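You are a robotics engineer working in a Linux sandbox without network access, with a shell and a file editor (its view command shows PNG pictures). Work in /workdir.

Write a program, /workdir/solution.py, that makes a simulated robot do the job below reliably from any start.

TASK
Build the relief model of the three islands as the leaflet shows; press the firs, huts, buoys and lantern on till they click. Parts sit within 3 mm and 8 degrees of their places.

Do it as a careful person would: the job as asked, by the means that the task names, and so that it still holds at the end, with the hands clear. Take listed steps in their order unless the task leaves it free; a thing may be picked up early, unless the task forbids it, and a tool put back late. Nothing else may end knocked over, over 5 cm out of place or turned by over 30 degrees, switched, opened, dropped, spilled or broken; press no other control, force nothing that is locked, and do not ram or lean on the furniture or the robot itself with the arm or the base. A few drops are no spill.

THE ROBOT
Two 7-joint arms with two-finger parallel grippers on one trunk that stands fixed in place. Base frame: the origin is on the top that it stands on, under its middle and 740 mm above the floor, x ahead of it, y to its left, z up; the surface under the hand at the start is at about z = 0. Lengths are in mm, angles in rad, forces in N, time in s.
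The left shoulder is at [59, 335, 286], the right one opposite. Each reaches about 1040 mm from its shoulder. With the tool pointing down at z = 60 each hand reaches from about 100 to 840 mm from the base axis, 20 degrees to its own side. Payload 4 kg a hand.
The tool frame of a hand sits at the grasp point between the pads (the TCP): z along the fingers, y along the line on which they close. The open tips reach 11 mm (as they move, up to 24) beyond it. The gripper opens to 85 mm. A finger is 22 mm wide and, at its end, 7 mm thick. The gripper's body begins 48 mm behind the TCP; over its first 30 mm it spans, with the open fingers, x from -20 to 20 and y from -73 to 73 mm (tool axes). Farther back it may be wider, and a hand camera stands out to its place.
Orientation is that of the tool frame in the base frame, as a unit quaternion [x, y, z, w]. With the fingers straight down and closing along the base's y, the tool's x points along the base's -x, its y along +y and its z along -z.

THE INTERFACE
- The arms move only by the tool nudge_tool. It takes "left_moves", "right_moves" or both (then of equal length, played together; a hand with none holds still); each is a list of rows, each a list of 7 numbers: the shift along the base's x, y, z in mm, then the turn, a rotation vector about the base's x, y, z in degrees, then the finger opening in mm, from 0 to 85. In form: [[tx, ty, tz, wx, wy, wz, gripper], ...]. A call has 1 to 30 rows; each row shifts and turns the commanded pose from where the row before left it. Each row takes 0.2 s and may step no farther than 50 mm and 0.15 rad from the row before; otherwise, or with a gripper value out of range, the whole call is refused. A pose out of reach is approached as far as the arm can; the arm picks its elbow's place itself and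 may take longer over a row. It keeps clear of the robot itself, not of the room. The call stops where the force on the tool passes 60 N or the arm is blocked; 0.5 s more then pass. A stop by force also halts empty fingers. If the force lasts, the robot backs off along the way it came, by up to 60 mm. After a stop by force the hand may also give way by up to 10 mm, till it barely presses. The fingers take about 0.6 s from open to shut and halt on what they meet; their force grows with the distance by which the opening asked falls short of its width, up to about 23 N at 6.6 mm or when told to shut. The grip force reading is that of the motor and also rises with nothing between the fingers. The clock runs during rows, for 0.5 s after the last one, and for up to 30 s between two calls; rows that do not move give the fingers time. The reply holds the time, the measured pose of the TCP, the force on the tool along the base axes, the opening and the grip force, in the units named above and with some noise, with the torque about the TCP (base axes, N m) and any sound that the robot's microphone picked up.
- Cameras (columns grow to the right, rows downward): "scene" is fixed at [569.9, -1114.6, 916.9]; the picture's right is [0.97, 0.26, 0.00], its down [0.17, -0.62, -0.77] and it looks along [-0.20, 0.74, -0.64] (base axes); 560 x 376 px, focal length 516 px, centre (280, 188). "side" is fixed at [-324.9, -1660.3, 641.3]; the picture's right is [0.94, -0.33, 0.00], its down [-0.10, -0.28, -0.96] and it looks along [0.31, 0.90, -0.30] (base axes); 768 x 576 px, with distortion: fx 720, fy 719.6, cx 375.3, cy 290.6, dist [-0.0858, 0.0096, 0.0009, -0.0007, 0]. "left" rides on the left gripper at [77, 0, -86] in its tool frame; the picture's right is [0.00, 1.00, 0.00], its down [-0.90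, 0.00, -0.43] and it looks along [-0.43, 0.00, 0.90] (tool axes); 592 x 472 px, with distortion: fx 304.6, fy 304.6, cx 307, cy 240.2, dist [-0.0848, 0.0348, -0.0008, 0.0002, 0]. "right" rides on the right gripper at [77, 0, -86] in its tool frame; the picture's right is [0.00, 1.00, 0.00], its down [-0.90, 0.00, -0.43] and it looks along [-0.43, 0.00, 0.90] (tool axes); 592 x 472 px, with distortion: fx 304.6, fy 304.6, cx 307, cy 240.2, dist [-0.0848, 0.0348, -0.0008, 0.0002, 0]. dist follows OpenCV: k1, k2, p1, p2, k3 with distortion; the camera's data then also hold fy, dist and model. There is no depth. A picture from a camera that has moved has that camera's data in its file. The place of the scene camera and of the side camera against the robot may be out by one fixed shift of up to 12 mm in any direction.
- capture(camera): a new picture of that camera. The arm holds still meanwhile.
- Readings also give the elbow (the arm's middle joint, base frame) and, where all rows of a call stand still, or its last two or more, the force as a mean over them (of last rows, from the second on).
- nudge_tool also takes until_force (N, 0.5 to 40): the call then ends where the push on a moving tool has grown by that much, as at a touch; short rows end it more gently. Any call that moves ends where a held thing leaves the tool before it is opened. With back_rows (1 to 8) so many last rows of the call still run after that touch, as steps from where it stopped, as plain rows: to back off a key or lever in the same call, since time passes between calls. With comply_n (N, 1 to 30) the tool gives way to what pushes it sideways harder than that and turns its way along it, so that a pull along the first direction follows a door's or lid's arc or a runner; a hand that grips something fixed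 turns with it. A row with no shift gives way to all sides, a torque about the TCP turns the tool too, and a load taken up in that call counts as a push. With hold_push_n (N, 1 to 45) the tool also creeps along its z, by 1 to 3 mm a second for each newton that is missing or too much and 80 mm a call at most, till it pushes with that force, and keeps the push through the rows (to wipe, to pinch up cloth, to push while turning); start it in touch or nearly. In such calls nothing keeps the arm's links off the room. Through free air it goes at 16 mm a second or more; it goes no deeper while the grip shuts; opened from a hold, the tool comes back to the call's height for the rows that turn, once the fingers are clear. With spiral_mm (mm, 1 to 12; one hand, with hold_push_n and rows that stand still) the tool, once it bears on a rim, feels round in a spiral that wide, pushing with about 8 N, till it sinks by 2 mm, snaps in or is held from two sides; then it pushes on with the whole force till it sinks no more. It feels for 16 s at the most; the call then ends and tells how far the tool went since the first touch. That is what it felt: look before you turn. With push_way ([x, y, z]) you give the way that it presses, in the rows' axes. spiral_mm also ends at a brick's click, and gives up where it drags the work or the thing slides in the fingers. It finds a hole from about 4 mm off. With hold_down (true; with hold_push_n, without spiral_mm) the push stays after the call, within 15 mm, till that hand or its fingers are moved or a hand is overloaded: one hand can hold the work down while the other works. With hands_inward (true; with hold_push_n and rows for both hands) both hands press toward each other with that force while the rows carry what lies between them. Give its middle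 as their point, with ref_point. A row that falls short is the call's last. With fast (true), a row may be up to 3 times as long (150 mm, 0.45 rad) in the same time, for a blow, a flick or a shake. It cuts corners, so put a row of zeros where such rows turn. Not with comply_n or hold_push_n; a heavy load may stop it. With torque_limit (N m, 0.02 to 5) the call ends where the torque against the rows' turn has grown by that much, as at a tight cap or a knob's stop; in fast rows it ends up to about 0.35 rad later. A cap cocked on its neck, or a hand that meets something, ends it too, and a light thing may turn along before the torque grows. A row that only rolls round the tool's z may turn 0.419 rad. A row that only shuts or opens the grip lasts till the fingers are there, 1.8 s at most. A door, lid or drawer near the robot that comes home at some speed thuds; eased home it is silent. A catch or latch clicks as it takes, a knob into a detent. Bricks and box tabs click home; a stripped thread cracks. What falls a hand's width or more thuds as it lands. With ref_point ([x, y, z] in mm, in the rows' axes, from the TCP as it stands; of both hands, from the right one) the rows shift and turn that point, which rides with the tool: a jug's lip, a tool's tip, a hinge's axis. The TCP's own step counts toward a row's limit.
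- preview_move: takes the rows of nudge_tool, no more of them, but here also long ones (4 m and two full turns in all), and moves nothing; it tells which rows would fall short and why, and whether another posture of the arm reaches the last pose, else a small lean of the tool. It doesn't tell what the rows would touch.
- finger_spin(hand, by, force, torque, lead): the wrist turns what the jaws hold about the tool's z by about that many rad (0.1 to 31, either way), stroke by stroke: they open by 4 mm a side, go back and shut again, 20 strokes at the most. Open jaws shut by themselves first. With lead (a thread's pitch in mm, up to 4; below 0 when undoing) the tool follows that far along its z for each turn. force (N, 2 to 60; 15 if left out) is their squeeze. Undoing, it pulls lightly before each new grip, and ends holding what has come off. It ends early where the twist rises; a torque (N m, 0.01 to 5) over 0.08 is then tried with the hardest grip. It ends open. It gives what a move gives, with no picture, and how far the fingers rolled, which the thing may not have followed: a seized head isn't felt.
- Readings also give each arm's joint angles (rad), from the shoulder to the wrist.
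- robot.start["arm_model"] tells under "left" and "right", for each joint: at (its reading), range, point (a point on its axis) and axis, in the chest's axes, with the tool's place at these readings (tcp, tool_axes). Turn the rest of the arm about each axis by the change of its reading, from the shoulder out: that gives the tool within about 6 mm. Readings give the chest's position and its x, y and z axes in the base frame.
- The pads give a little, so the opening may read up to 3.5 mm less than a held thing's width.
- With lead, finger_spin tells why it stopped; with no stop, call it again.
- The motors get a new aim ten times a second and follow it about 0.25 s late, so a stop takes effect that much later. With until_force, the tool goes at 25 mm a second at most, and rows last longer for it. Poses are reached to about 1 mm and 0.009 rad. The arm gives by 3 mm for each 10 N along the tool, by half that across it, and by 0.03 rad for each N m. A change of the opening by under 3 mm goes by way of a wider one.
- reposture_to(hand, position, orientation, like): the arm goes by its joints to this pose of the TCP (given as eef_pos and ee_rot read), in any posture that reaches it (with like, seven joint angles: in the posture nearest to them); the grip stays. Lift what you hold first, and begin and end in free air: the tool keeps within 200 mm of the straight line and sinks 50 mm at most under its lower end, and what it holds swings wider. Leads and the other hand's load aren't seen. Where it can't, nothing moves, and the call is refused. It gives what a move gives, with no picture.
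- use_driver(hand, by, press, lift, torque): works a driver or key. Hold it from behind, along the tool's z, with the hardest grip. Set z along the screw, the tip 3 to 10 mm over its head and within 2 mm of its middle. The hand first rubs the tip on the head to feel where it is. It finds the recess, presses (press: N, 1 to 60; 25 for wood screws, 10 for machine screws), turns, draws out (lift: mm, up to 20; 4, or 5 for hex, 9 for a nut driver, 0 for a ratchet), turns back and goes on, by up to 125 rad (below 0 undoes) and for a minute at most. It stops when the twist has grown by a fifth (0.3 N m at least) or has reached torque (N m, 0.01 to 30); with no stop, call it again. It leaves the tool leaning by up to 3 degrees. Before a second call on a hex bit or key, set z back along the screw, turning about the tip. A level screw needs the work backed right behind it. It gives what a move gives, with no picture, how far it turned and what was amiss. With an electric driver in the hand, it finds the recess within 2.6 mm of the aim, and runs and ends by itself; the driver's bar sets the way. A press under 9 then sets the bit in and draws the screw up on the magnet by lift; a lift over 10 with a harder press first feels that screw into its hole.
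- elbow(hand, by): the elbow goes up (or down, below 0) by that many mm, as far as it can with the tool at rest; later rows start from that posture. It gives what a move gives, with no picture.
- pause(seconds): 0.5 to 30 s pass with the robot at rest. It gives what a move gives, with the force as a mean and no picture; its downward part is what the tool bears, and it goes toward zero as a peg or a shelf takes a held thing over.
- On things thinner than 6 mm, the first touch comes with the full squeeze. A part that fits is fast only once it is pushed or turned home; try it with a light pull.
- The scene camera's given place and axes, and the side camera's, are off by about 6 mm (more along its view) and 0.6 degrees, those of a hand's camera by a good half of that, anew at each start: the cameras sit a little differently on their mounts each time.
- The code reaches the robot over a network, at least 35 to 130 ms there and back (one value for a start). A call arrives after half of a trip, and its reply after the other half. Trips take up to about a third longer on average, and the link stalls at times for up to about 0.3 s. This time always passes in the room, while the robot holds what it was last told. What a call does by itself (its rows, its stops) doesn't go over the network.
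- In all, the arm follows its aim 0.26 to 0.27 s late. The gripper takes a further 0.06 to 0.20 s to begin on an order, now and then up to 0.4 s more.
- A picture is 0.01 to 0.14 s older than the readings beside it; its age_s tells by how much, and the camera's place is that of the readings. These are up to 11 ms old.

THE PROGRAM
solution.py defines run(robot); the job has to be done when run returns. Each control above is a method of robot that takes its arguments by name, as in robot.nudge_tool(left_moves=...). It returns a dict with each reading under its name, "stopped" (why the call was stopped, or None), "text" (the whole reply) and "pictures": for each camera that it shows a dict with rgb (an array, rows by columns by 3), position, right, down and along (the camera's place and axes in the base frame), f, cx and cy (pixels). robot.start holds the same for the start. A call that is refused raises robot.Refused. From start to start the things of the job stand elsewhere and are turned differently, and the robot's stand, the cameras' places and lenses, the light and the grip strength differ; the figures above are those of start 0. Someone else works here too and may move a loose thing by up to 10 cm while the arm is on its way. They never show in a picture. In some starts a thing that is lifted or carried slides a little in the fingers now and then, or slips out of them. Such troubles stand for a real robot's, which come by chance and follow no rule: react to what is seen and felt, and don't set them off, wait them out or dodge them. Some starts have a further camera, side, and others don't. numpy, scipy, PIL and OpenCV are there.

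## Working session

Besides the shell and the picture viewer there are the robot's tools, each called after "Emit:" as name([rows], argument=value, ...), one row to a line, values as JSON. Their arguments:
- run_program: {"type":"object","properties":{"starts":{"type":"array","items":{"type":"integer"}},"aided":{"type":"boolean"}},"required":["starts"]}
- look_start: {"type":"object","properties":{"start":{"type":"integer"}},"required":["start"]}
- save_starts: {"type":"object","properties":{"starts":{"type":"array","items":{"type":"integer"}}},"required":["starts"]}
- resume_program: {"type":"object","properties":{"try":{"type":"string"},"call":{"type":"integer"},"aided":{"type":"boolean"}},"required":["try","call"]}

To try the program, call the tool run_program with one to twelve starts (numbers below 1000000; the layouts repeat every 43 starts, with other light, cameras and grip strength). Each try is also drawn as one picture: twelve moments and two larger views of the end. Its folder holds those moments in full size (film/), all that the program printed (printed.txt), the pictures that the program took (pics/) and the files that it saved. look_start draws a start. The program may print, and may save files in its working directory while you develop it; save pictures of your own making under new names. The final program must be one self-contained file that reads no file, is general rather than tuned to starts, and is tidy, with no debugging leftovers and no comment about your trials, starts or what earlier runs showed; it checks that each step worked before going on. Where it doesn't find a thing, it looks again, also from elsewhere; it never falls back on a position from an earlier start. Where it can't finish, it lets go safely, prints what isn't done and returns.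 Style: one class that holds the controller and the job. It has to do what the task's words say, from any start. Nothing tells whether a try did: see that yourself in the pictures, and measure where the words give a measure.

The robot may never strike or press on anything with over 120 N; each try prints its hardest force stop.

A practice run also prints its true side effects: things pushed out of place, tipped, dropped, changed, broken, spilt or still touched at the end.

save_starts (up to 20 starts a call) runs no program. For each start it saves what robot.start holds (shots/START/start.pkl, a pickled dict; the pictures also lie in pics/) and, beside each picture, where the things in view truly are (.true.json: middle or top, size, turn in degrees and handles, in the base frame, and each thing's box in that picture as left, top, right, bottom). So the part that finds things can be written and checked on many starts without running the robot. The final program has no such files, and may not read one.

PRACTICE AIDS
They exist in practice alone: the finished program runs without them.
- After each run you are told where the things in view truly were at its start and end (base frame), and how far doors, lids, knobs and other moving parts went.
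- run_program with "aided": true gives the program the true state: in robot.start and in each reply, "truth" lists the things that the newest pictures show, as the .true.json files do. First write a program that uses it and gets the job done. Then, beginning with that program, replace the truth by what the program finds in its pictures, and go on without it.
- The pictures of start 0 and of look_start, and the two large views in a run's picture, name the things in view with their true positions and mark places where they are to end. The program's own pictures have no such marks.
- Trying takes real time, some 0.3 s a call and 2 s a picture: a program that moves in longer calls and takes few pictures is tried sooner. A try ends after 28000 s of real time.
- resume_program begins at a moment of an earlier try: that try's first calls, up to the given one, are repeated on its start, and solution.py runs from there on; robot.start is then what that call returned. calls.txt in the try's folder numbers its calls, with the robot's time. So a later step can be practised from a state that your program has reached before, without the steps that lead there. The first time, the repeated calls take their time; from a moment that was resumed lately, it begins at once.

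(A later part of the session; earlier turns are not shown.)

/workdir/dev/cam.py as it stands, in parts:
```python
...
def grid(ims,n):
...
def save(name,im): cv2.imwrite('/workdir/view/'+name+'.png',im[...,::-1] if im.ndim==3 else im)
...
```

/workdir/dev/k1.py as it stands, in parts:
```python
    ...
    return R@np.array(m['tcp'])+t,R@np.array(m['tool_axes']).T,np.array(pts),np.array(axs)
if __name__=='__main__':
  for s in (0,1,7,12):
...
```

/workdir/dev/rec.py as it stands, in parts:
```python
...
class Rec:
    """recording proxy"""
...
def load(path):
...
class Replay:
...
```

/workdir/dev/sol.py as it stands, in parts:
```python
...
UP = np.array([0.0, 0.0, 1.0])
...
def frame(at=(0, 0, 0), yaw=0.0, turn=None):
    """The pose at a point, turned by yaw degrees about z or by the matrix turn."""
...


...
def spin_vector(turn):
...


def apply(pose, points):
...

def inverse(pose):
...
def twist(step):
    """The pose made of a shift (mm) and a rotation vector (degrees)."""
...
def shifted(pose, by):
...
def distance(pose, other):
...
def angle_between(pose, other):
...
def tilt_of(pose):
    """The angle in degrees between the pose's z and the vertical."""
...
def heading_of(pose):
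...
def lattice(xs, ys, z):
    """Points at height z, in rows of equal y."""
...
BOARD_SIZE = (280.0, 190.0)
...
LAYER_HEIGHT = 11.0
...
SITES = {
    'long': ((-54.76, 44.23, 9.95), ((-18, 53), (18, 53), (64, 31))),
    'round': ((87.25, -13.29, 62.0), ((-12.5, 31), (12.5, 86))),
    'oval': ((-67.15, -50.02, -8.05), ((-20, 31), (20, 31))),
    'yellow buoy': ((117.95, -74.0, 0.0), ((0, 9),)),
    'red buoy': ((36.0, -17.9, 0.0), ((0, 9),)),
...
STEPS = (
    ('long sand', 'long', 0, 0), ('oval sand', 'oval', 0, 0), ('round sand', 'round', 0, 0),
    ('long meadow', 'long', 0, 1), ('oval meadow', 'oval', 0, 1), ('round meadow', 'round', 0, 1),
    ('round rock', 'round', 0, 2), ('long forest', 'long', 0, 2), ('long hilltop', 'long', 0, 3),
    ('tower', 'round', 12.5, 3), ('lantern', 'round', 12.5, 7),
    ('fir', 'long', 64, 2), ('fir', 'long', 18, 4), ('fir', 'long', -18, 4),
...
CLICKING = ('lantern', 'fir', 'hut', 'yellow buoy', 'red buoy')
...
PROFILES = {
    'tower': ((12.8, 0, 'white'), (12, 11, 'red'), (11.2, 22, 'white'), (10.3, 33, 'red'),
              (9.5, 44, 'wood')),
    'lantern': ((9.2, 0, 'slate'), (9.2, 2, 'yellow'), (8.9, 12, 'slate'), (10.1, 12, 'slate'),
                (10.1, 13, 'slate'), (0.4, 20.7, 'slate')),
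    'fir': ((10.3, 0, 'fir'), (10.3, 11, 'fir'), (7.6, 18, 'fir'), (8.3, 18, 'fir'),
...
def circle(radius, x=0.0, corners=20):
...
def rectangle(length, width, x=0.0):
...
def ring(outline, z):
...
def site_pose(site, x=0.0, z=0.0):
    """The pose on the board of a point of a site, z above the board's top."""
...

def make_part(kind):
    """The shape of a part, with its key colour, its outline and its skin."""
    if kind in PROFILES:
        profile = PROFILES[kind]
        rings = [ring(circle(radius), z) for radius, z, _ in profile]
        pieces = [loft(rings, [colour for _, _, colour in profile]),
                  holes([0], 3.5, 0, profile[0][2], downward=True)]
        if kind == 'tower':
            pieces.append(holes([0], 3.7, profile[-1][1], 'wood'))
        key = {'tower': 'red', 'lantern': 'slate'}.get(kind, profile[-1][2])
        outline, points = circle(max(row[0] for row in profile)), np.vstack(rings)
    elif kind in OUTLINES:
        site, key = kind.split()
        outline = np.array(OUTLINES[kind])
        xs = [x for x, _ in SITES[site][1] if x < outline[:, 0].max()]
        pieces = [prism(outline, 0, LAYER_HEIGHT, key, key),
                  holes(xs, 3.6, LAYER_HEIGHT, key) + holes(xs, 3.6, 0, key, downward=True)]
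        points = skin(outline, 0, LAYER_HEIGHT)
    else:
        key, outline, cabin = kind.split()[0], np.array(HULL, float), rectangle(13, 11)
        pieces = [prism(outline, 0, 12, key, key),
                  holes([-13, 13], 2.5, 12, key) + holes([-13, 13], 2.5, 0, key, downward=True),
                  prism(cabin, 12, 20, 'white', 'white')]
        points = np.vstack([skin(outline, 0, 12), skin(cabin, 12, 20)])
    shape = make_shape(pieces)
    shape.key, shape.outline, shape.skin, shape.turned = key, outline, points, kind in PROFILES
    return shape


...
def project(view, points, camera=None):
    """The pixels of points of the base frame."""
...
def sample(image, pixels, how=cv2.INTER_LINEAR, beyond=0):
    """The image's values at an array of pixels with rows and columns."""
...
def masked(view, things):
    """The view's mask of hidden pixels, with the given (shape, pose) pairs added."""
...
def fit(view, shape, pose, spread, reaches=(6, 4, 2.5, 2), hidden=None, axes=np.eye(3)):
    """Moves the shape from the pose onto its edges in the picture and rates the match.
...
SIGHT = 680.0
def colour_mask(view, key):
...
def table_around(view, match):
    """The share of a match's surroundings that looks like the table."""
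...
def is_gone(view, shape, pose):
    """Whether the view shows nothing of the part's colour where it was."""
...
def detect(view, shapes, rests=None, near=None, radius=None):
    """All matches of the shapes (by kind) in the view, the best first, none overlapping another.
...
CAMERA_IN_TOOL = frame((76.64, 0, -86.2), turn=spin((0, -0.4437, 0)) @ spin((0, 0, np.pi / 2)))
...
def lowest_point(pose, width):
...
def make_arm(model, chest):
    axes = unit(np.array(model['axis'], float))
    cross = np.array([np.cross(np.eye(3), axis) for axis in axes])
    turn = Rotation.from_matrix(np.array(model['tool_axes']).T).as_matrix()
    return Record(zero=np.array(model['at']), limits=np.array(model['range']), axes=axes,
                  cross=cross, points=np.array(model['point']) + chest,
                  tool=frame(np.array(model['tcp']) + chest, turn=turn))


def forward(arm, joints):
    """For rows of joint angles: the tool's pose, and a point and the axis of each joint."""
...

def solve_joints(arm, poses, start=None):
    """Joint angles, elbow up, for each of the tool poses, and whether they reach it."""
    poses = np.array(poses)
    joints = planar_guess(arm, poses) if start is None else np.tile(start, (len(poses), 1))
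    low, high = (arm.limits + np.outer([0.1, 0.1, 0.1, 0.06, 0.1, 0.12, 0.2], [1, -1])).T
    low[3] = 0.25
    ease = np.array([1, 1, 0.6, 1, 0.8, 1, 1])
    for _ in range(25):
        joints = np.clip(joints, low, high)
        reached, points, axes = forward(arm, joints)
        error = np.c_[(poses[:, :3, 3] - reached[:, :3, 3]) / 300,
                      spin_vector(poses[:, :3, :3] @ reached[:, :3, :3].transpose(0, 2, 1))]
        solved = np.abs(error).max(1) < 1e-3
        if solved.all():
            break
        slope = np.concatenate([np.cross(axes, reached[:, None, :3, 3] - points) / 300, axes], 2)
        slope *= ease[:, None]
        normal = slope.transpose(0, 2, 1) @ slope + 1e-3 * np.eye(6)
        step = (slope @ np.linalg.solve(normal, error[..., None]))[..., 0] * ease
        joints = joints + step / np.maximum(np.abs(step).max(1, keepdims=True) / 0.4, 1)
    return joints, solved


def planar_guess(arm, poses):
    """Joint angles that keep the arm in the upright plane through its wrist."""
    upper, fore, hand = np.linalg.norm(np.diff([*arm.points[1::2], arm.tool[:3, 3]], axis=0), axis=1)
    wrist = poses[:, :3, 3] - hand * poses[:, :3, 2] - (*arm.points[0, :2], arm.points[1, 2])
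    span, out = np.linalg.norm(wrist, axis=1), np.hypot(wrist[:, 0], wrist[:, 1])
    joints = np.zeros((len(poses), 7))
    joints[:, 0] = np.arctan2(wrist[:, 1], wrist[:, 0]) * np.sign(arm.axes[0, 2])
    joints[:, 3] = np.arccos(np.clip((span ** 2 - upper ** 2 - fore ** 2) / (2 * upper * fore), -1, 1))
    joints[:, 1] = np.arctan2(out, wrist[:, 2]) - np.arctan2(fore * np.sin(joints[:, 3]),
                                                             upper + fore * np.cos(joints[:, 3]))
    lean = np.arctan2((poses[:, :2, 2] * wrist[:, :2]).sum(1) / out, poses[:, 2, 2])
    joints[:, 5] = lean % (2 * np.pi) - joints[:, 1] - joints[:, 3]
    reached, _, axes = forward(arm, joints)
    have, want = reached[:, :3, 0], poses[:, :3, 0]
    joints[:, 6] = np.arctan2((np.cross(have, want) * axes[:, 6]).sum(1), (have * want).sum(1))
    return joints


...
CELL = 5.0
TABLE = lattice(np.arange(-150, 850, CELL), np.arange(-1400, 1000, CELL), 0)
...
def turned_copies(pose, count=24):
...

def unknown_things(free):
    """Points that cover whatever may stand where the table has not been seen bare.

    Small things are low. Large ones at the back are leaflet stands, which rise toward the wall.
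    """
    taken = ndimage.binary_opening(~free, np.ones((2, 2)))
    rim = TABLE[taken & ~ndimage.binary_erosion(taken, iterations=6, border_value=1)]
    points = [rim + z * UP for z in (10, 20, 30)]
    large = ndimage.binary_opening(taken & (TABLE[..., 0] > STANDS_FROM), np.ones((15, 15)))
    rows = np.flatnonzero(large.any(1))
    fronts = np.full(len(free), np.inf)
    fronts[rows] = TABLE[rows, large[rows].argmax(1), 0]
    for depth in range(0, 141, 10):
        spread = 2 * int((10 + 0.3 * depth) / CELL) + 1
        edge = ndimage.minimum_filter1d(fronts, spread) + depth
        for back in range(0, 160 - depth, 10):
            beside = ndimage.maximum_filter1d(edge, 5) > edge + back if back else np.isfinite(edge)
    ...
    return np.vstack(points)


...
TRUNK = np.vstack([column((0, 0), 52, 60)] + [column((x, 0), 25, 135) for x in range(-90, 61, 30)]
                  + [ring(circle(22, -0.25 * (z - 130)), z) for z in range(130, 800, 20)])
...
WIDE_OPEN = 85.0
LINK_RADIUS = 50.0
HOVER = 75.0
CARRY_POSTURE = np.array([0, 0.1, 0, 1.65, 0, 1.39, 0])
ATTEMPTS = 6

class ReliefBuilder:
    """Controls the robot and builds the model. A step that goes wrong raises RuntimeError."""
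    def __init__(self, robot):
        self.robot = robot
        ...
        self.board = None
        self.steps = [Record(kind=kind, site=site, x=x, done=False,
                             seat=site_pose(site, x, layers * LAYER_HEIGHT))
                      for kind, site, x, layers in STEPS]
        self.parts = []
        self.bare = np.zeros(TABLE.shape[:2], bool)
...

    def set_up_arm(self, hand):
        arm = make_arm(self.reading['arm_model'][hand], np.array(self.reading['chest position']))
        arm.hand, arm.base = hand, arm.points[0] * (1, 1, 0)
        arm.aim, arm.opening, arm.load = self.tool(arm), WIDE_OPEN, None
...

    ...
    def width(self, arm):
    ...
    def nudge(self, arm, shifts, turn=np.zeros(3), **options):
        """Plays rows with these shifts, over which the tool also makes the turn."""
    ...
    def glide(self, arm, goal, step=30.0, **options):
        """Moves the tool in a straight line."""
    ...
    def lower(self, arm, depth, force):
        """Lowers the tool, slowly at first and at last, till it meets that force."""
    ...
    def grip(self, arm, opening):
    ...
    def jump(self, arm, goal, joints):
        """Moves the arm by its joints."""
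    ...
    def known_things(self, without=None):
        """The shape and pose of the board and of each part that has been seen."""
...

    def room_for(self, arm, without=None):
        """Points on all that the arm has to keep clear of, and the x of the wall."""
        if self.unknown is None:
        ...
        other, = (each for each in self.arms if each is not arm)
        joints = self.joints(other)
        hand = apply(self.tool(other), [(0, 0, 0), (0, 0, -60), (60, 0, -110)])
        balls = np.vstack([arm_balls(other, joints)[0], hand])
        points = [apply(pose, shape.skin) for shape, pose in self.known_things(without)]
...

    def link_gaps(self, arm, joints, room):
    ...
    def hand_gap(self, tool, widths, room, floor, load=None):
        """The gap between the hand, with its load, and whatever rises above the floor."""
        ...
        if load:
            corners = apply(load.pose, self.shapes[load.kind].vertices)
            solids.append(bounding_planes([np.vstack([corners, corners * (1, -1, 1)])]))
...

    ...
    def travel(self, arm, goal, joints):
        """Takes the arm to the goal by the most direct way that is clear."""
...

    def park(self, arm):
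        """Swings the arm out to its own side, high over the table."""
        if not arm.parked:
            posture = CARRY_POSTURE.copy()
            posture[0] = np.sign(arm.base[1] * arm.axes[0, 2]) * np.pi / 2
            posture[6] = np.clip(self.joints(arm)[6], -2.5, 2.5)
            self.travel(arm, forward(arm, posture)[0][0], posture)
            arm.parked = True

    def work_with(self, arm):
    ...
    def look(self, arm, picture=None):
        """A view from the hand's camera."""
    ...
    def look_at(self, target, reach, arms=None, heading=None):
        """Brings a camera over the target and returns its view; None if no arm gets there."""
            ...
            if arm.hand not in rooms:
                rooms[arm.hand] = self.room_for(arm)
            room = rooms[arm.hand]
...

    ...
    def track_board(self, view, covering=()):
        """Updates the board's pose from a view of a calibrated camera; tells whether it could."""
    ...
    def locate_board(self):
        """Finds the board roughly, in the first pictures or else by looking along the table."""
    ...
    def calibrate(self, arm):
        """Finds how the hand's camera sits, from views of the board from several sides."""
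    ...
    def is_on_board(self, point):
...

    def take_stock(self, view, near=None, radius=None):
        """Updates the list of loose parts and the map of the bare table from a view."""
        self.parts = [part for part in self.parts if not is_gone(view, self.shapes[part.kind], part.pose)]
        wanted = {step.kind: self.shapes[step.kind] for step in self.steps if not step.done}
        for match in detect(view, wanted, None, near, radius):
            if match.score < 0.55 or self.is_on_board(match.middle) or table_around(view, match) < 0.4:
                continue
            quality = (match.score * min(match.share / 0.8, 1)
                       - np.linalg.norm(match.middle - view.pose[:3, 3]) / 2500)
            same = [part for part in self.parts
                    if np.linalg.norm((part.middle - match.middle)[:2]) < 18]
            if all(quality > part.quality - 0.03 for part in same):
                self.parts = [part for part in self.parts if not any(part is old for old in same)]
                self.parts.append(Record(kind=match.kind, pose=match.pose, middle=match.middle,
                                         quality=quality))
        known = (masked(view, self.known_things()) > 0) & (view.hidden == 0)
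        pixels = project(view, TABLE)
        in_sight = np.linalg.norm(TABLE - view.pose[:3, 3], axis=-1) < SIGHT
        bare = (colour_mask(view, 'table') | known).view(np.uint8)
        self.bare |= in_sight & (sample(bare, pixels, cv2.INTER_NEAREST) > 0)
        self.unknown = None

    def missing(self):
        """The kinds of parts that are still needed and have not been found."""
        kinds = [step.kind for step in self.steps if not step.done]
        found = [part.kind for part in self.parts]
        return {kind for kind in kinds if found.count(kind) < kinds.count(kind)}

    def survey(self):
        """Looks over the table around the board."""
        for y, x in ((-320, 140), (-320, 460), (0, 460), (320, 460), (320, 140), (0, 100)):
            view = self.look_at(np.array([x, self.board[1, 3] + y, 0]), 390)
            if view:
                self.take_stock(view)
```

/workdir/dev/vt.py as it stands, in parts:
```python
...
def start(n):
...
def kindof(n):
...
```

Emit:
run_program(starts=[0,1])

```text
start 0: the program ran to its end; ended at 76 s after 23 calls; force stops 0; side effects: none; picture: runs/009_start0/film.png
truly, at the start (base frame, mm): blue sea board middle [295.0, -132.0, 52.0], turned -91.0 degrees; long sand layer middle [247.0, -394.0, 6.0], turned -85.0 degrees; long meadow layer middle [457.0, -125.0, 6.0], turned -87.0 degrees; long forest layer middle [133.0, 38.0, 6.0], turned -138.0 degrees; long hilltop layer middle [412.0, 180.0, 6.0], turned -4.0 degrees; round sand layer middle [286.0, 107.0, 6.0], turned -150.0 degrees; round meadow layer middle [88.0, -206.0, 6.0], turned -112.0 degrees; round rock layer middle [451.0, -293.0, 6.0], turned -77.0 degrees; oval sand layer middle [456.0, 53.0, 6.0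], turned -84.0 degrees; oval meadow layer middle [446.0, -487.0, 6.0], turned -140.0 degrees; lighthouse tower middle [138.0, -370.0, 22.0], turned -104.0 degrees; orange model boat middle [306.0, 299.0, 10.0], turned 165.0 degrees; purple model boat middle [86.0, 160.0, 10.0], turned -105.0 degrees; model fir middle [332.0, -450.0, 19.0], turned -133.0 degrees; model fir middle [211.0, 235.0, 19.0], turned -165.0 degrees; model fir middle [355.0, -382.0, 19.0], turned 135.0 degrees
truly, at the end (base frame, mm): blue sea board middle [295.0, -132.0, 52.0], turned -91.0 degrees; long sand layer middle [247.0, -394.0, 6.0], turned -85.0 degrees; long meadow layer middle [457.0, -125.0, 6.0], turned -87.0 degrees; long forest layer middle [133.0, 38.0, 6.0], turned -138.0 degrees; long hilltop layer middle [412.0, 180.0, 6.0], turned -4.0 degrees; round sand layer middle [286.0, 107.0, 6.0], turned -150.0 degrees; round meadow layer middle [88.0, -206.0, 6.0], turned -112.0 degrees; round rock layer middle [451.0, -293.0, 6.0], turned -77.0 degrees; oval sand layer middle [456.0, 53.0, 6.0], turned -84.0 degrees; oval meadow layer middle [446.0, -487.0, 6.0], turned -140.0 degrees; lighthouse tower middle [138.0, -370.0, 22.0], turned -104.0 degrees; orange model boat middle [306.0, 299.0, 10.0], turned 165.0 degrees; purple model boat middle [86.0, 160.0, 10.0], turned -105.0 degrees; model fir middle [332.0, -450.0, 19.0], turned -133.0 degrees; model fir middle [211.0, 235.0, 19.0], turned -165.0 degrees; model fir middle [355.0, -382.0, 19.0], turned 135.0 degrees
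cal 37.5 31
sur 75.6 64 21 set()

start 1: the program ran to its end; ended at 74 s after 24 calls; force stops 0; side effects: none; picture: runs/009_start1/film.png
truly, at the start (base frame, mm): blue sea board middle [344.0, -30.0, 52.0], turned -91.0 degrees; long sand layer middle [312.0, -413.0, 6.0], turned -4.0 degrees; long meadow layer middle [489.0, -31.0, 6.0], turned -91.0 degrees; long forest layer middle [315.0, 160.0, 6.0], turned 175.0 degrees; long hilltop layer middle [504.0, 382.0, 6.0], turned 34.0 degrees; round sand layer middle [80.0, 207.0, 6.0], turned 27.0 degrees; round meadow layer middle [304.0, -253.0, 6.0], turned -98.0 degrees; round rock layer middle [551.0, -265.0, 6.0], turned -6.0 degrees; oval sand layer middle [487.0, 133.0, 6.0], turned -94.0 degrees; oval meadow layer middle [485.0, -169.0, 6.0], turned -94.0 degrees; lighthouse tower middle [191.0, -402.0, 22.0], turned -12.0 degrees; orange model boat middle [490.0, 224.0, 10.0], turned -19.0 degrees; purple model boat middle [224.0, 160.0, 10.0], turned 57.0 degrees; model fir middle [402.0, -243.0, 19.0], turned -150.0 degrees; model fir middle [190.0, 282.0, 19.0], turned 130.0 degrees; model fir middle [532.0, -409.0, 19.0], turned 43.0 degrees
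truly, at the end (base frame, mm): blue sea board middle [344.0, -30.0, 52.0], turned -91.0 degrees; long sand layer middle [312.0, -413.0, 6.0], turned -4.0 degrees; long meadow layer middle [489.0, -31.0, 6.0], turned -91.0 degrees; long forest layer middle [315.0, 160.0, 6.0], turned 175.0 degrees; long hilltop layer middle [504.0, 382.0, 6.0], turned 34.0 degrees; round sand layer middle [80.0, 207.0, 6.0], turned 27.0 degrees; round meadow layer middle [304.0, -253.0, 6.0], turned -98.0 degrees; round rock layer middle [551.0, -265.0, 6.0], turned -6.0 degrees; oval sand layer middle [487.0, 133.0, 6.0], turned -94.0 degrees; oval meadow layer middle [485.0, -169.0, 6.0], turned -94.0 degrees; lighthouse tower middle [191.0, -402.0, 22.0], turned -12.0 degrees; orange model boat middle [490.0, 224.0, 10.0], turned -19.0 degrees; purple model boat middle [224.0, 160.0, 10.0], turned 57.0 degrees; model fir middle [402.0, -243.0, 19.0], turned -150.0 degrees; model fir middle [190.0, 282.0, 19.0], turned 130.0 degrees; model fir middle [532.0, -409.0, 19.0], turned 43.0 degrees
cal 42.0 34
sur 74.4 65 24 set()
```

```bash
cd /workdir/dev; cat >> vt.py <<'E'
from rec import load,Replay,End
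def topmap(b,T=()):
    im=np.where(b.bare[...,None],(200,170,120),(60,60,60)).astype(np.uint8); im=cv2.resize(im,None,fx=3,fy=3,interpolation=cv2.INTER_NEAREST)
    px=lambda p:((np.asarray(p)[...,:2]-TABLE[0,0,:2])/CELL*3+1).round().astype(np.int32)
    u=unknown_things(b.bare); u=u[u[:,2]>35]
    for p,z in zip(px(u),u[:,2]): cv2.circle(im,tuple(map(int,p)),1,(int(min(z,255)),0,200),-1)
    cv2.polylines(im,[px(apply(b.board,ring(rectangle(*BOARD_SIZE),0)))],True,(0,0,255),2)
    for p in b.parts: cv2.polylines(im,[px(apply(p.pose,ring(b.shapes[p.kind].outline,0)))],True,(255,0,0),1)
    for p in px(TRUNK): cv2.circle(im,tuple(map(int,p)),1,(0,255,0),-1)
    y=px(b.board[:3,3])[1]; im=im[max(y-400,0):y+400]
    return np.ascontiguousarray(im.transpose(1,0,2)[::-1,::-1])
E
python3 - <<'P'
from vt import *
ims=[]
for n in (0,1):
    b=pickle.load(open('/workdir/runs/009_start%d/b.pkl'%n,'rb')); st,T=start(n)
    print(b.board[:3,3],heading_of(b.board),[ (a.hand,a.calibrated,(inverse(CAMERA_IN_TOOL)@a.mount)[:3,3]) for a in b.arms])
    for p in sorted(b.parts,key=lambda p:p.kind):
        d=min([np.linalg.norm(np.array(t['centre'][:2])-p.middle[:2]) for t in T if kindof(t['name'])==p.kind] or [-1])
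        print('  %s (%d,%d) q%.2f e%.1f'%(p.kind,*p.middle[:2],p.quality,d),end=';')
    print(); ims.append(topmap(b))
save('map',np.vstack(ims))
L=load('/workdir/runs/009_start1'); pics=[cv2.resize(r['pictures'][k['camera']]['rgb'],None,fx=.6,fy=.6,interpolation=cv2.INTER_AREA) for m,k,r in L if m=='capture']
save('pics',grid(pics,4))
P
```

```text
[ 295.41 -132.47    0.  ] -91.22774729047988 [('right', True, array([ 3.29, -0.31, -3.07])), ('left', False, array([0., 0., 0.]))]
  fir (332,-451) q0.71 e1.1;  fir (356,-383) q0.74 e1.5;  fir (211,234) q0.71 e0.9;  hut (519,-372) q0.74 e-1.0;  hut (498,212) q0.75 e-1.0;  lantern (158,193) q0.77 e-1.0;  long forest (132,37) q0.76 e0.5;  long hilltop (412,180) q0.74 e0.4;  long meadow (457,-125) q0.81 e0.1;  long sand (247,-393) q0.79 e1.0;  orange boat (306,299) q0.65 e0.5;  oval meadow (446,-487) q0.73 e0.1;  oval sand (455,52) q0.73 e0.3;  purple boat (85,159) q0.65 e0.3;  red buoy (199,-554) q0.76 e-1.0;  round meadow (87,-206) q0.81 e0.6;  round meadow (456,-104) q0.28 e382.3;  round rock (451,-293) q0.80 e0.6;  round sand (286,106) q0.81 e0.5;  tower (137,-370) q0.73 e0.3;  yellow buoy (199,286) q0.78 e-1.0;
[344.07 -30.23   0.  ] -91.55473671928824 [('right', True, array([ 3.7 ,  3.82, -3.78])), ('left', False, array([0., 0., 0.]))]
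  fir (401,-243) q0.76 e0.9;  fir (531,-409) q0.72 e0.7;  fir (190,282) q0.71 e0.3;  hut (149,-51) q0.70 e-1.0;  hut (152,-122) q0.71 e-1.0;  lantern (-1,-233) q0.10 e-1.0;  lantern (283,315) q0.75 e-1.0;  long forest (315,159) q0.74 e1.0;  long hilltop (503,382) q0.76 e0.7;  long meadow (488,-30) q0.82 e0.6;  long sand (310,-412) q0.73 e1.1;  orange boat (489,223) q0.71 e0.8;  oval meadow (485,-57) q0.25 e111.6;  oval meadow (483,-169) q0.79 e1.5;  oval meadow (487,-12) q0.36 e156.8;  oval sand (487,132) q0.72 e1.0;  purple boat (223,158) q0.69 e1.1;  red buoy (441,-376) q0.75 e-1.0;  round meadow (302,-253) q0.80 e1.0;  round rock (551,-265) q0.75 e0.8;  round sand (346,-417) q0.14 e679.2;  round sand (79,207) q0.84 e0.9;  tower (189,-401) q0.69 e1.5;  yellow buoy (389,370) q0.75 e-1.0;
```

View /workdir/view/map.png

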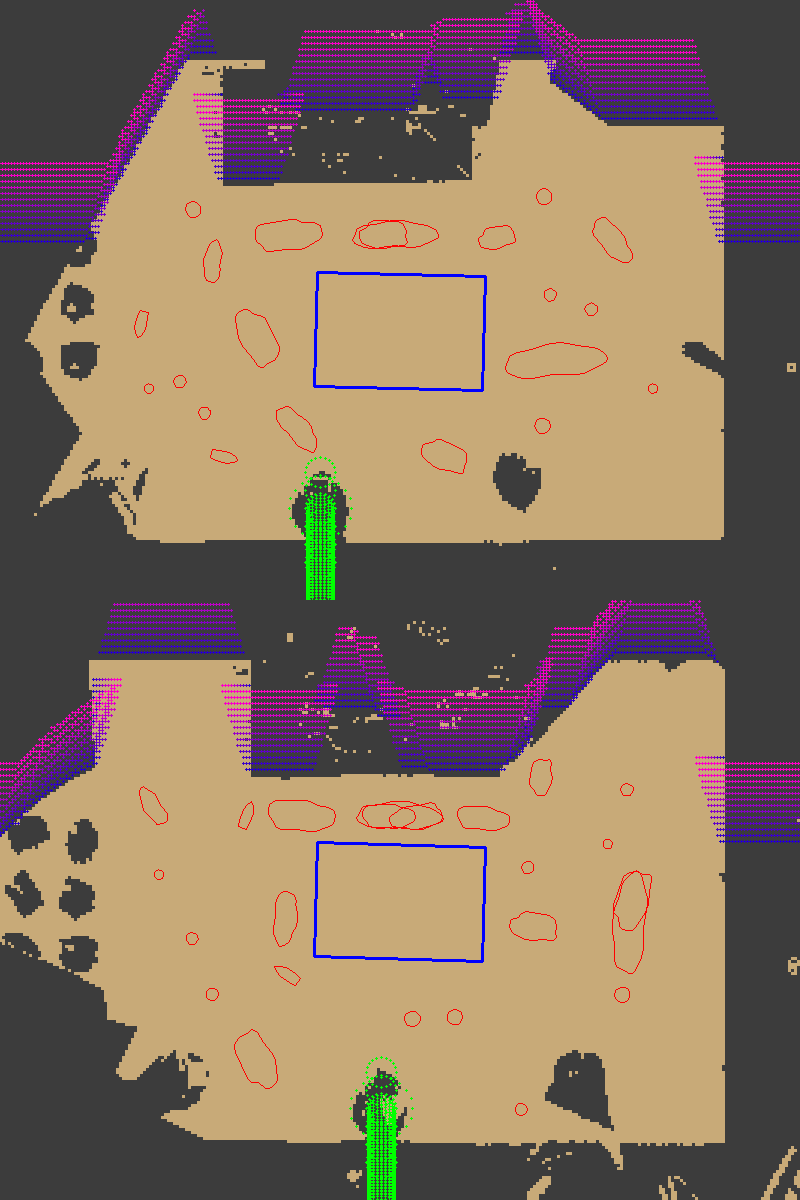

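View /workdir/view/pics.png

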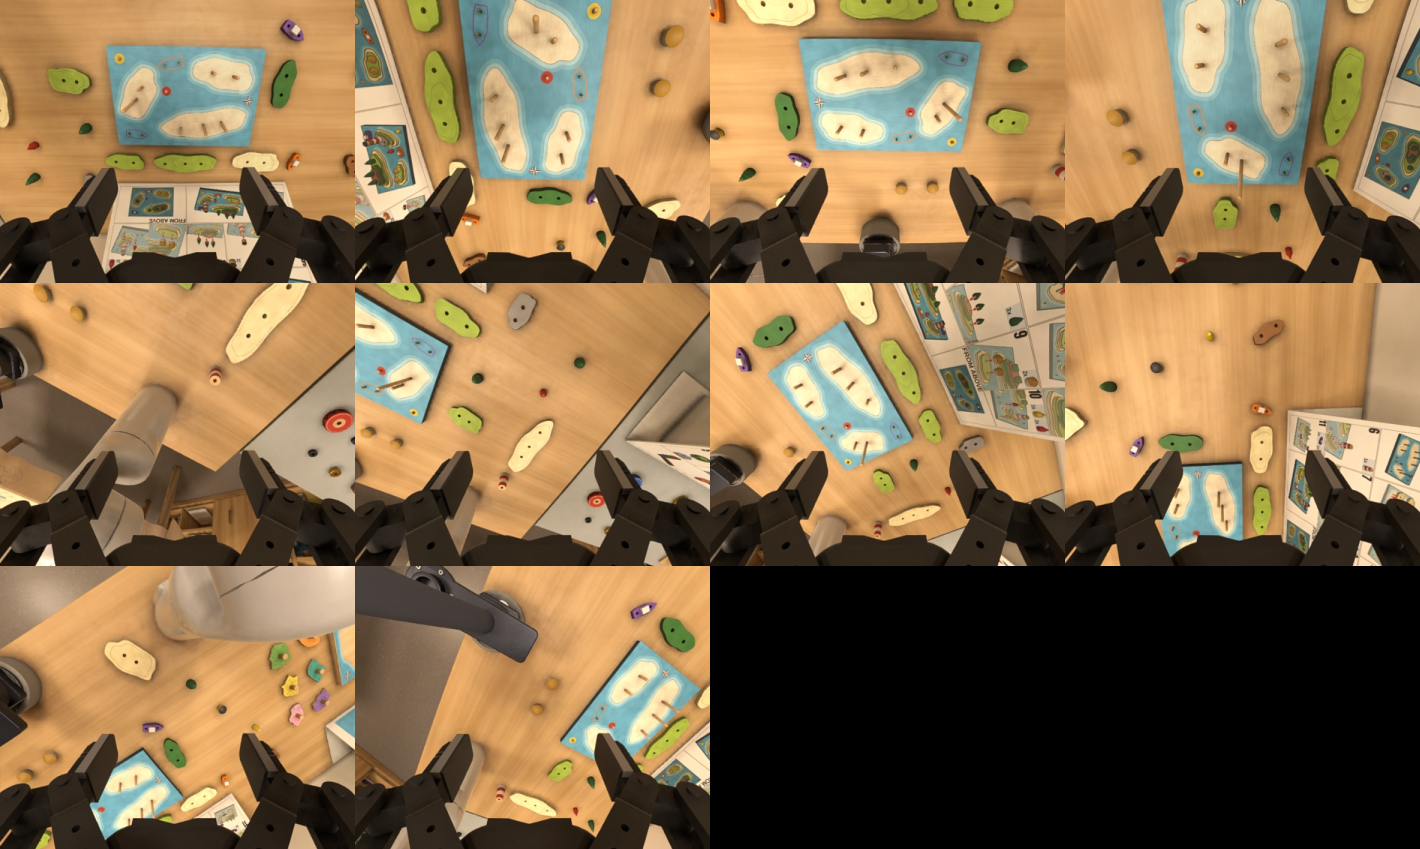

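```bash
cd /workdir; python3 - <<'P'
s=open('/workdir/src/g_builder.py').read()
a=s.index("    def take_stock(")
s=s[:a]+'''    def take_stock(self, view, near=None, radius=None):
        """Updates the list of loose parts and the map of the bare table from a view."""
        self.parts = [part for part in self.parts
                      if not is_gone(view, self.shapes[part.kind], part.pose)]
        wanted = {step.kind: self.shapes[step.kind] for step in self.steps if not step.done}
        for match in detect(view, wanted, None, near, radius):
            quality = (match.score * min(match.share / 0.7, 1)
                       - np.linalg.norm(match.middle - view.pose[:3, 3]) / 2500)
            if quality < 0.4 or self.is_on_board(match.middle) or table_around(view, match) < 0.4:
                continue
            found = Record(kind=match.kind, shape=wanted[match.kind], pose=match.pose,
                           middle=match.middle, quality=quality)
            rivals = [part for part in self.parts if overlap(part, found)]
            if all(quality > part.quality - 0.03 for part in rivals):
                self.parts = [part for part in self.parts if not overlap(part, found)] + [found]
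        known = (masked(view, self.known_things()) > 0) & (view.hidden == 0)
        self.bare |= bare_table(view, known)
        self.unknown = None

    def missing(self):
        """The kinds of parts that are still needed and have not been found."""
        kinds = [step.kind for step in self.steps if not step.done]
        found = [part.kind for part in self.parts]
        return {kind for kind in kinds if found.count(kind) < kinds.count(kind)}

    def survey(self):
        """Looks over the table around the board."""
        for y, x in ((-320, 140), (-320, 460), (0, 460), (320, 460), (320, 140), (0, 100)):
            view = self.look_at(np.array([x, self.board[1, 3] + y, 0]), 390)
            if view:
                self.take_stock(view)

    def search(self, kind, around):
        """Looks for a part of this kind from ever more places, the nearest first."""
        spots = lattice((60, 300, 540), self.board[1, 3] + np.arange(-600, 601, 240), 0)
        spots = sorted(spots.reshape(-1, 3), key=lambda spot: np.linalg.norm(spot - around))
        for number, spot in enumerate([around * (1, 1, 0)] * 2 + spots):
            if any(part.kind == kind for part in self.parts):
                return
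            view = self.look_at(spot, 300, heading=120 * number)
            if view:
                self.take_stock(view)
        raise RuntimeError(f'the {kind} was not found')

    # ------------------------------------------------------------ planning

    def station(self, arm, poses, grasp, room, rise, roll, watched=None):
        """Of the poses of a part, the one where the arm best holds it with the grasp, or None.

        The arm also has to reach the pose that is higher by rise. It should roll its wrist little
        from the angle roll, and have its camera over the point that is watched.
        """
        poses = [pose for pose in poses if may_reach(arm, pose @ grasp.pose)]
        if not poses:
            return None
        tools = [pose @ grasp.pose for pose in poses]
        joints, solved = solve_joints(arm, tools + [shifted(tool, rise * UP) for tool in tools])
        usable = (solved & (self.link_gaps(arm, joints, room) > 8)).reshape(2, -1).all(0)
        options = []
        for number in np.flatnonzero(usable):
            tool, posture = tools[number], joints[len(tools) + number]
            cost = 0.25 * abs(posture[6] - roll)
            if watched is not None:
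                cost += np.linalg.norm((apply(tool, CAMERA_IN_TOOL[:3, 3]) - watched)[:2]) / 100
            options.append(Record(pose=poses[number], tool=tool, above=shifted(tool, rise * UP),
                                  joints=posture, cost=cost))
        best = None
        for option in sorted(options, key=lambda option: option.cost):
            if best and option.cost >= best.cost:
                break
            floor = lowest_point(option.tool, grasp.width) - 1
            for spare, cramped in ((16, 0), (9, 1.5)):
                opening = min(grasp.width + spare, WIDE_OPEN)
                gap = self.hand_gap(option.tool, [grasp.width, opening], room, floor)
                cost = option.cost + cramped + max(9 - gap, 0) / 2.5
                if gap > 2 and (best is None or cost < best.cost):
                    best = Record(**{**vars(option), 'cost': cost, 'opening': opening})
        return best

    def plan(self, part, targets, rise):
        """The best way for one hand to take the part to one of the target poses, or None."""
        sources = turned_copies(part.pose) if part.shape.turned else [part.pose]
        best = None
        for arm in sorted(self.arms, key=lambda arm: arm is not self.working):
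            room = self.room_for(arm, part, planned=True)
            change = 0 if arm is self.working else 2 if arm.calibrated else 3
            for grasp in self.grasps[part.kind]:
                if best and change + grasp.cost >= best.cost:
                    break
                take = self.station(arm, sources, grasp, room, HOVER, self.joints(arm)[6])
                put = take and self.station(arm, targets, grasp, room, rise, take.joints[6],
                                            self.board[:3, 3])
                cost = change + grasp.cost + take.cost + put.cost if put else np.inf
                if put and (best is None or cost < best.cost):
                    best = Record(arm=arm, part=part, grasp=grasp, take=take, put=put, cost=cost)
        return best

    def seats(self, step):
        seat = self.board @ step.seat
        return turned_copies(seat) if self.shapes[step.kind].turned else [seat]

    def choose(self, step, near=None):
        """Plans the step with one of the parts of its kind; with near, the one closest to it."""
        parts = sorted((part for part in self.parts if part.kind == step.kind),
                       key=lambda part: -part.quality if near is None
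                       else np.linalg.norm(part.middle - near))
        for part in parts:
            plan = self.plan(part, self.seats(step), step.entry + CLEARING)
            if plan:
                return plan
        raise RuntimeError(f'no hand can bring the {step.kind} to its place')

    # ------------------------------------------------------------ handling parts

    def approach(self, step):
        """Brings an open hand over a part for the step, and returns the plan made from there."""
        near = None
        for _ in range(5):
            if not any(part.kind == step.kind for part in self.parts):
                self.search(step.kind, self.board[:3, 3] if near is None else near)
            plan = self.choose(step, near)
            arm, near = plan.arm, plan.part.middle
            if not arm.calibrated:
                self.calibrate(arm)
                continue
            self.work_with(arm)
            if abs(arm.opening - plan.take.opening) > 1:
                self.grip(arm, plan.take.opening)
            self.travel(arm, plan.take.above, plan.take.joints)
            self.parts = [part for part in self.parts if part is not plan.part]
            self.take_stock(self.look(arm), near, 130)
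            if not any(part.kind == step.kind and np.linalg.norm(part.middle - near) < 20
                       for part in self.parts):
                print(f'The {step.kind} is not where it was seen.')
                continue
            plan = self.choose(step, near)
            if (plan.arm is arm and distance(plan.take.above, arm.aim) < 20
                    and angle_between(plan.take.above, arm.aim) < 20):
                return plan
        raise RuntimeError(f'the hand did not get over the {step.kind}')

    def pick(self, plan):
        """Takes the part up, and notes how it sits in the fingers."""
        arm, part, take = plan.arm, plan.part, plan.take
        if abs(arm.opening - take.opening) > 1:
            self.grip(arm, take.opening)
        depth = apply(part.pose, part.shape.vertices)[:, 2].max() - part.pose[2, 3] + 4
        self.jump(arm, shifted(take.tool, depth * UP), take.joints)
        self.lower(arm, depth, 4)
        if self.tool(arm)[2, 3] > take.tool[2, 3] + 2.5:
            raise RuntimeError(f'the fingers met something beside the {part.kind}')
        self.grip(arm, 0)
        if not -4.5 < self.width(arm) - plan.grasp.width < 4:
            raise RuntimeError(f'the fingers did not close on the {part.kind}')
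        view = self.look(arm)
        off_centre = (inverse(view.tool) @ take.tool)[1, 3] * view.tool[:3, 1]
        pose = shifted(take.pose, -off_centre)
        spread = (1.5, 1.5, 0.01, 0.01, 0.01, 0.01 if part.shape.turned else 3)
        match = fit(view, part.shape, pose, spread, (8, 5, 3, 2))
        self.parts = [other for other in self.parts if other is not part]
        arm.load = Record(kind=part.kind, shape=part.shape, width=self.width(arm), score=match.score,
                          pose=inverse(view.tool) @ (match.pose if match.score > 0.4 else pose))
        self.debug('pick', match.score, (inverse(view.tool) @ match.pose)[:3, 3] - (inverse(view.tool) @ pose)[:3, 3], angle_between(match.pose, pose), self.width(arm) - plan.grasp.width)
        self.glide(arm, shifted(arm.aim, HOVER * UP))

    def check_grip(self, arm, view):
        """Finds how the held part sits in the fingers now."""
        load = arm.load
        pose, axes = view.tool @ load.pose, view.tool[:3, :3]
        match = fit(view, load.shape, pose, (0.3, 0.3, 0.3, 0.2, 0.5, 0.7), (4, 2.5, 2), axes=axes)
        self.debug('grip', match.score, load.score, (inverse(view.tool) @ match.pose)[:3, 3] - load.pose[:3, 3], angle_between(match.pose, pose))
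        if match.score < 0.8 * load.score or distance(match.pose, pose) > 0.8:
            starts = [view.tool @ twist((0, 0, 15, 0, pitch, 0)) @ frame((0, 0, sink - 15)) @ load.pose
                      for pitch in (0, -8, 8, -18, 18) for sink in (0, 4)]
            match = max((fit(view, load.shape, start, (2, 0.5, 3, 1, 8, 3), (12, 8, 5, 3, 2), axes=axes)
                         for start in starts), key=lambda match: match.score)
            moved = inverse(view.tool) @ match.pose @ inverse(load.pose)
            self.debug('SLID', match.score, (inverse(view.tool) @ match.pose)[:3, 3] - load.pose[:3, 3], np.degrees(spin_vector(moved[:3, :3])))
        if match.score < 0.35:
            raise RuntimeError(f'the {load.kind} sits badly in the fingers')
        load.pose, load.score = inverse(view.tool) @ match.pose, match.score

    def line_up(self, arm, step):
        """Brings the held part over its pegs; returns the station that seats it."""
        def find_station():
            grasp = Record(pose=inverse(arm.load.pose), width=arm.load.width)
            room = self.room_for(arm)
            station = self.station(arm, self.seats(step), grasp, room, step.entry + CLEARING,
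                                   self.joints(arm)[6], self.board[:3, 3])
            if station is None:
                raise RuntimeError(f'the {step.kind} cannot be put on with this grip')
            return station

        station = find_station()
        for _ in range(4):
            self.travel(arm, station.above, station.joints)
            view = self.look(arm)
            self.check_grip(arm, view)
            before = self.board
            if not self.track_board(view, [(arm.load.shape, view.tool @ arm.load.pose)]):
                raise RuntimeError('the board is not where it was')
            self.debug('board', (self.board - before)[:2, 3], heading_of(self.board) - heading_of(before))
            station = find_station()
            if distance(station.above, arm.aim) < 12 and angle_between(station.above, arm.aim) < 20:
                return station
        raise RuntimeError(f'the {step.kind} could not be lined up')

    def insert(self, arm, step, station):
        """Slides the held part down its pegs; returns how far it stays above its seat."""
        self.jump(arm, shifted(station.tool, (step.entry + 3) * UP), station.joints)
        self.sounds = ''
        for _ in range(4):
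            self.lower(arm, arm.aim[2, 3] - station.tool[2, 3] + 4, 8 if step.clicks else 5)
            left = self.tool(arm)[2, 3] - station.tool[2, 3]
            self.debug('low', left, (self.tool(arm) - station.tool)[:2, 3], np.array(self.reading[arm.hand + '_ft_force']), self.sounds)
            if left < 1.5 or 'snap' in self.sounds:
                break
            self.nudge(arm, np.zeros((3, 3)), hold_push_n=10, spiral_mm=4, push_way=[0, 0, -1])
            self.debug('spiral', self.tool(arm)[:3, 3] - station.tool[:3, 3], self.reading['stopped'][20:70] if self.reading['stopped'] else '')
        if step.clicks and 'snap' not in self.sounds and left < 3:
            self.nudge(arm, np.zeros((4, 3)), hold_push_n=12, push_way=[0, 0, -1])
            self.debug('push', self.tool(arm)[:3, 3] - station.tool[:3, 3], self.sounds)
        return self.tool(arm)[2, 3] - station.tool[2, 3]

    def release(self, arm, opening, rise):
        """Opens the fingers and draws the hand straight up."""
        arm.load = None
        self.grip(arm, opening)
        self.nudge(arm, np.outer([4] * 4 + [(rise - 16) / 4] * 4, UP))

    def height_seen(self, view, step):
        """How far above its seat the view shows the step's part; None if it isn't on its pegs."""
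        shape = self.shapes[step.kind]
        self.track_board(view, [(shape, self.board @ step.seat)])
        seat = self.board @ step.seat
        spread = (0.3, 0.3, 4, 0.5, 0.5 if shape.turned else 2, 0.5)
        match = max((fit(view, shape, shifted(seat, height * UP), spread, axes=seat[:3, :3])
                     for height in np.arange(0, step.entry + 1, 6)), key=lambda match: match.score)
        self.debug('seen', match.score, match.share, (match.pose - seat)[:3, 3])
        return apply(match.pose, shape.middle)[2] - apply(seat, shape.middle)[2] if match.score > 0.35 else None

    def press_home(self, arm, step, station):
        """Pushes the part down with the finger tips on its top."""
        shape = self.shapes[step.kind]
        self.grip(arm, max(0.45 * (shape.high[1] - shape.low[1]), 8))
        start = shape.high[2] + min(step.entry, 20)
        self.jump(arm, shifted(station.tool, start * UP), station.joints)
        self.lower(arm, start, 6)
        self.nudge(arm, np.zeros((4, 3)), hold_push_n=16, push_way=[0, 0, -1])
        self.debug('press', self.tool(arm)[:3, 3] - station.tool[:3, 3], self.sounds)
        self.glide(arm, station.above)
        self.grip(arm, station.opening)

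    def do_step(self, step):
        plan = self.approach(step)
        arm = plan.arm
        self.debug('plan', arm.hand, plan.cost, plan.grasp.pose[:3, 3], tilt_of(plan.grasp.pose), plan.part.middle[:2], plan.part.quality)
        self.pick(plan)
        station = self.line_up(arm, step)
        left = self.insert(arm, step, station)
        if left > step.entry - 4:
            self.glide(arm, station.above)
            raise RuntimeError(f'the {step.kind} did not go on its pegs')
        self.release(arm, station.opening, step.entry + CLEARING - left)
        for _ in range(3):
            height = self.height_seen(self.look(arm), step)
            if height is None:
                raise RuntimeError(f'the {step.kind} is not on its pegs')
            clicked = self.sounds.rfind('snap') > self.sounds.rfind('pop')
            if height < 2.5 and (clicked or not step.clicks):
                step.done = True
                return
            self.press_home(arm, step, station)
        raise RuntimeError(f'the {step.kind} does not go home')

    def debug(self, *items):
        print('   ', *(f'{item:.2f}' if isinstance(item, float) else np.round(item, 1) if isinstance(item, np.ndarray) else item for item in items))

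    def build(self):
        self.locate_board()
        self.calibrate(min(self.arms, key=lambda arm: np.linalg.norm(arm.base - self.board[:3, 3])))
        self.survey()
        for step in self.steps:
            print(step.kind, self.reading['clock'])
            self.do_step(step)
        for arm in self.arms:
            self.park(arm)


def run(robot):
    ReliefBuilder(robot).build()
'''
s=s.replace('''        self.steps = [Record(kind=kind, site=site, x=x, done=False,
                             seat=site_pose(site, x, layers * LAYER_HEIGHT))
                      for kind, site, x, layers in STEPS]
''','''        self.steps = [make_step(*step) for step in STEPS]
''')
s=s.replace('''HOVER = 75.0
''','''HOVER = 75.0
CLEARING = 45.0
''')
s=s.replace('''    def room_for(self, arm, without=None):
        """Points on all that the arm has to keep clear of, and the x of the wall."""''','''    def room_for(self, arm, without=None, planned=False):
        """Points on all that the arm has to keep clear of, and the x of the wall.

        In a planned room the other arm is taken to be parked.
        """''')
s=s.replace('''        joints = self.joints(other)
        hand = apply(self.tool(other), [(0, 0, 0), (0, 0, -60), (60, 0, -110)])
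''','''        joints = self.parking_posture(other) if planned else self.joints(other)
        hand = apply(forward(other, joints)[0][0], [(0, 0, 0), (0, 0, -60), (60, 0, -110)])
''')
s=s.replace('''    def park(self, arm):
        """Swings the arm out to its own side, high over the table."""
        if not arm.parked:
            posture = CARRY_POSTURE.copy()
            posture[0] = np.sign(arm.base[1] * arm.axes[0, 2]) * np.pi / 2
            posture[6] = np.clip(self.joints(arm)[6], -2.5, 2.5)
''','''    def parking_posture(self, arm):
        """The arm swung out to its own side, high over the table."""
        posture = CARRY_POSTURE.copy()
        posture[0] = np.sign(arm.base[1] * arm.axes[0, 2]) * np.pi / 2
        posture[6] = np.clip(self.joints(arm)[6], -2.5, 2.5)
        return posture

    def park(self, arm):
        if not arm.parked:
            posture = self.parking_posture(arm)
''')
s=s.replace("rooms[arm.hand] = self.room_for(arm)","rooms[arm.hand] = self.room_for(arm, planned=True)")
s=s.replace("corners = apply(load.pose, self.shapes[load.kind].vertices)","corners = apply(load.pose, load.shape.vertices)")
open('/workdir/src/g_builder.py','w').write(s)

s=open('/workdir/src/b_kit.py').read()
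s=s.replace('''def make_part(kind):''','''def make_step(kind, site, x, layers):
    """A step: its part's seat on the board, and the height above it where it meets a peg."""
    height = layers * LAYER_HEIGHT
    top = max(peg for at, peg in SITES[site][1] if kind not in PROFILES or at == x)
    return Record(kind=kind, site=site, seat=site_pose(site, x, height), entry=top - height,
                  clicks=kind in CLICKING, done=False)


def make_part(kind):''')
open('/workdir/src/b_kit.py','w').write(s)

s=open('/workdir/src/e_arm.py').read()
s=s.replace('''def solve_joints(''','''def may_reach(arm, pose):
    """Whether the wrist, for this pose of the tool, is neither too near nor too far."""
    upper, fore, hand = arm.lengths
    span = np.linalg.norm(pose[:3, 3] - hand * pose[:3, 2] - arm.shoulder)
    return 0.34 * (upper + fore) < span < upper + fore


def solve_joints(''')
s=s.replace('''    return Record(zero=np.array(model['at']), limits=np.array(model['range']), axes=axes,
                  cross=cross, points=np.array(model['point']) + chest,
                  tool=frame(np.array(model['tcp']) + chest, turn=turn))''','''    points, tcp = np.array(model['point']) + chest, np.array(model['tcp']) + chest
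    return Record(zero=np.array(model['at']), limits=np.array(model['range']), axes=axes,
                  cross=cross, points=points, tool=frame(tcp, turn=turn),
                  base=points[0] * (1, 1, 0), shoulder=np.array([*points[0, :2], points[1, 2]]),
                  lengths=np.linalg.norm(np.diff([*points[1::2], tcp], axis=0), axis=1))''')
s=s.replace('''    upper, fore, hand = np.linalg.norm(np.diff([*arm.points[1::2], arm.tool[:3, 3]], axis=0), axis=1)
    wrist = poses[:, :3, 3] - hand * poses[:, :3, 2] - (*arm.points[0, :2], arm.points[1, 2])''','''    upper, fore, hand = arm.lengths
    wrist = poses[:, :3, 3] - hand * poses[:, :3, 2] - arm.shoulder''')
open('/workdir/src/e_arm.py','w').write(s)
s=open('/workdir/src/g_builder.py').read()
s=s.replace("arm.hand, arm.base = hand, arm.points[0] * (1, 1, 0)","arm.hand = hand")
open('/workdir/src/g_builder.py','w').write(s)

s=open('/workdir/src/f_plan.py').read()
s=s.replace('''def unknown_things(free):''','''def bare_table(view, known):
    """The cells of the table that the view shows bare, or hidden only by the known pixels."""
    labels, _ = ndimage.label(ndimage.binary_opening(colour_mask(view, 'table') | known, np.ones((3, 3))))
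    wide = (np.bincount(labels.ravel()) > 2500)[labels] & (labels > 0)
    near = np.linalg.norm(TABLE - view.pose[:3, 3], axis=-1) < SIGHT
    return near & (sample(wide.view(np.uint8), project(view, TABLE), cv2.INTER_NEAREST) > 0)


def overlap(part, other):
    """Whether two sightings claim the same piece of the table."""
    if np.linalg.norm((part.middle - other.middle)[:2]) > 150:
        return False
    hulls = [cv2.convexHull(apply(each.pose, each.shape.vertices)[:, :2].astype(np.float32))
             for each in (part, other)]
    return cv2.intersectConvexConvex(*hulls)[0] > 0.25 * min(map(cv2.contourArea, hulls))


def unknown_things(free):''')
open('/workdir/src/f_plan.py','w').write(s)
P
cat > solution.py <<'E'
import sys,time,pickle
sys.path.insert(0,'/workdir/dev')
import sol
from rec import Rec
def run(robot):
    sol.run(Rec(robot))
E
./build.sh; cd dev; cat > rp.py <<'E'
from vt import *
import sol,traceback
def replay(path,upto=None,quiet=False):
    L=load('/workdir/runs/'+path)
    if upto: L=L[:upto+1]
    r=Replay(L); b=sol.ReliefBuilder(r)
    if quiet: b.debug=lambda *a:None
    try: b.build()
    except End as e: print(e)
    return b,L
if __name__=='__main__':
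    b,L=replay(sys.argv[1])
E
python3 - <<'P'
from rp import *
b,L=replay('009_start0')
print(len(b.parts))
for step in b.steps:
    t=time.time()
    try:
        p=b.choose(step); print(step.kind,p.arm.hand,'%.1f'%p.cost,p.grasp.pose[:3,3],round(tilt_of(p.grasp.pose)),p.take.opening-p.grasp.width,p.put.opening-p.grasp.width,'%.1fs'%(time.time()-t))
        b.parts=[q for q in b.parts if q is not p.part]; b.working=p.arm
    except RuntimeError as e: print(e,time.time()-t)
    step.done=True
P
```

```text
long sand 75.6
end of log
20
long sand right 4.2 [21.41  1.22 25.21] 150 16.0 16.0 0.4s
oval sand right 1.3 [-0.74  0.79 22.9 ] 180 16.0 16.0 0.2s
round sand right 5.9 [30.34  1.29 24.98] 165 16.0 16.0 1.7s
long meadow right 1.2 [17.73  0.94 24.04] 180 16.0 16.0 0.1s
oval meadow right 1.3 [ 0.09  0.59 24.77] 180 16.0 16.0 0.1s
round meadow left 7.3 [-6.57  0.16 25.88] 165 16.0 16.0 1.0s
round rock left 3.5 [ 0.1  -0.1  27.06] 165 16.0 16.0 0.6s
long forest left 3.7 [-11.27   0.27  25.06] 180 16.0 16.0 0.8s
long hilltop left 1.5 [ 0.12  0.48 25.76] 180 16.0 16.0 0.2s
tower left 4.4 [-5.84  0.   28.34] 150 16.0 16.0 0.4s
lantern right 3.3 [ 0.    0.   26.36] 180 16.000000000000004 16.000000000000004 0.4s
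fir right 2.0 [ 0.    0.   26.34] 180 16.0 16.0 0.3s
fir right 1.7 [ 0.    0.   26.34] 180 16.0 16.0 0.4s
fir right 1.4 [ 0.    0.   26.34] 180 16.0 16.0 0.1s
hut right 0.5 [ 0.    0.   26.04] 180 16.0 16.0 0.1s
hut right 0.8 [ 0.    0.   26.04] 180 16.0 16.0 0.1s
yellow buoy right 4.4 [-3.78  0.   28.51] 165 16.0 16.0 0.3s
red buoy right 2.3 [ 0.   0.  26.5] 180 16.0 16.0 0.4s
purple boat right 5.6 [18.76  0.   28.45] 165 16.0 16.0 1.1s
orange boat right 4.4 [-0.76  0.   28.45] 165 16.0 16.0 0.8s
```

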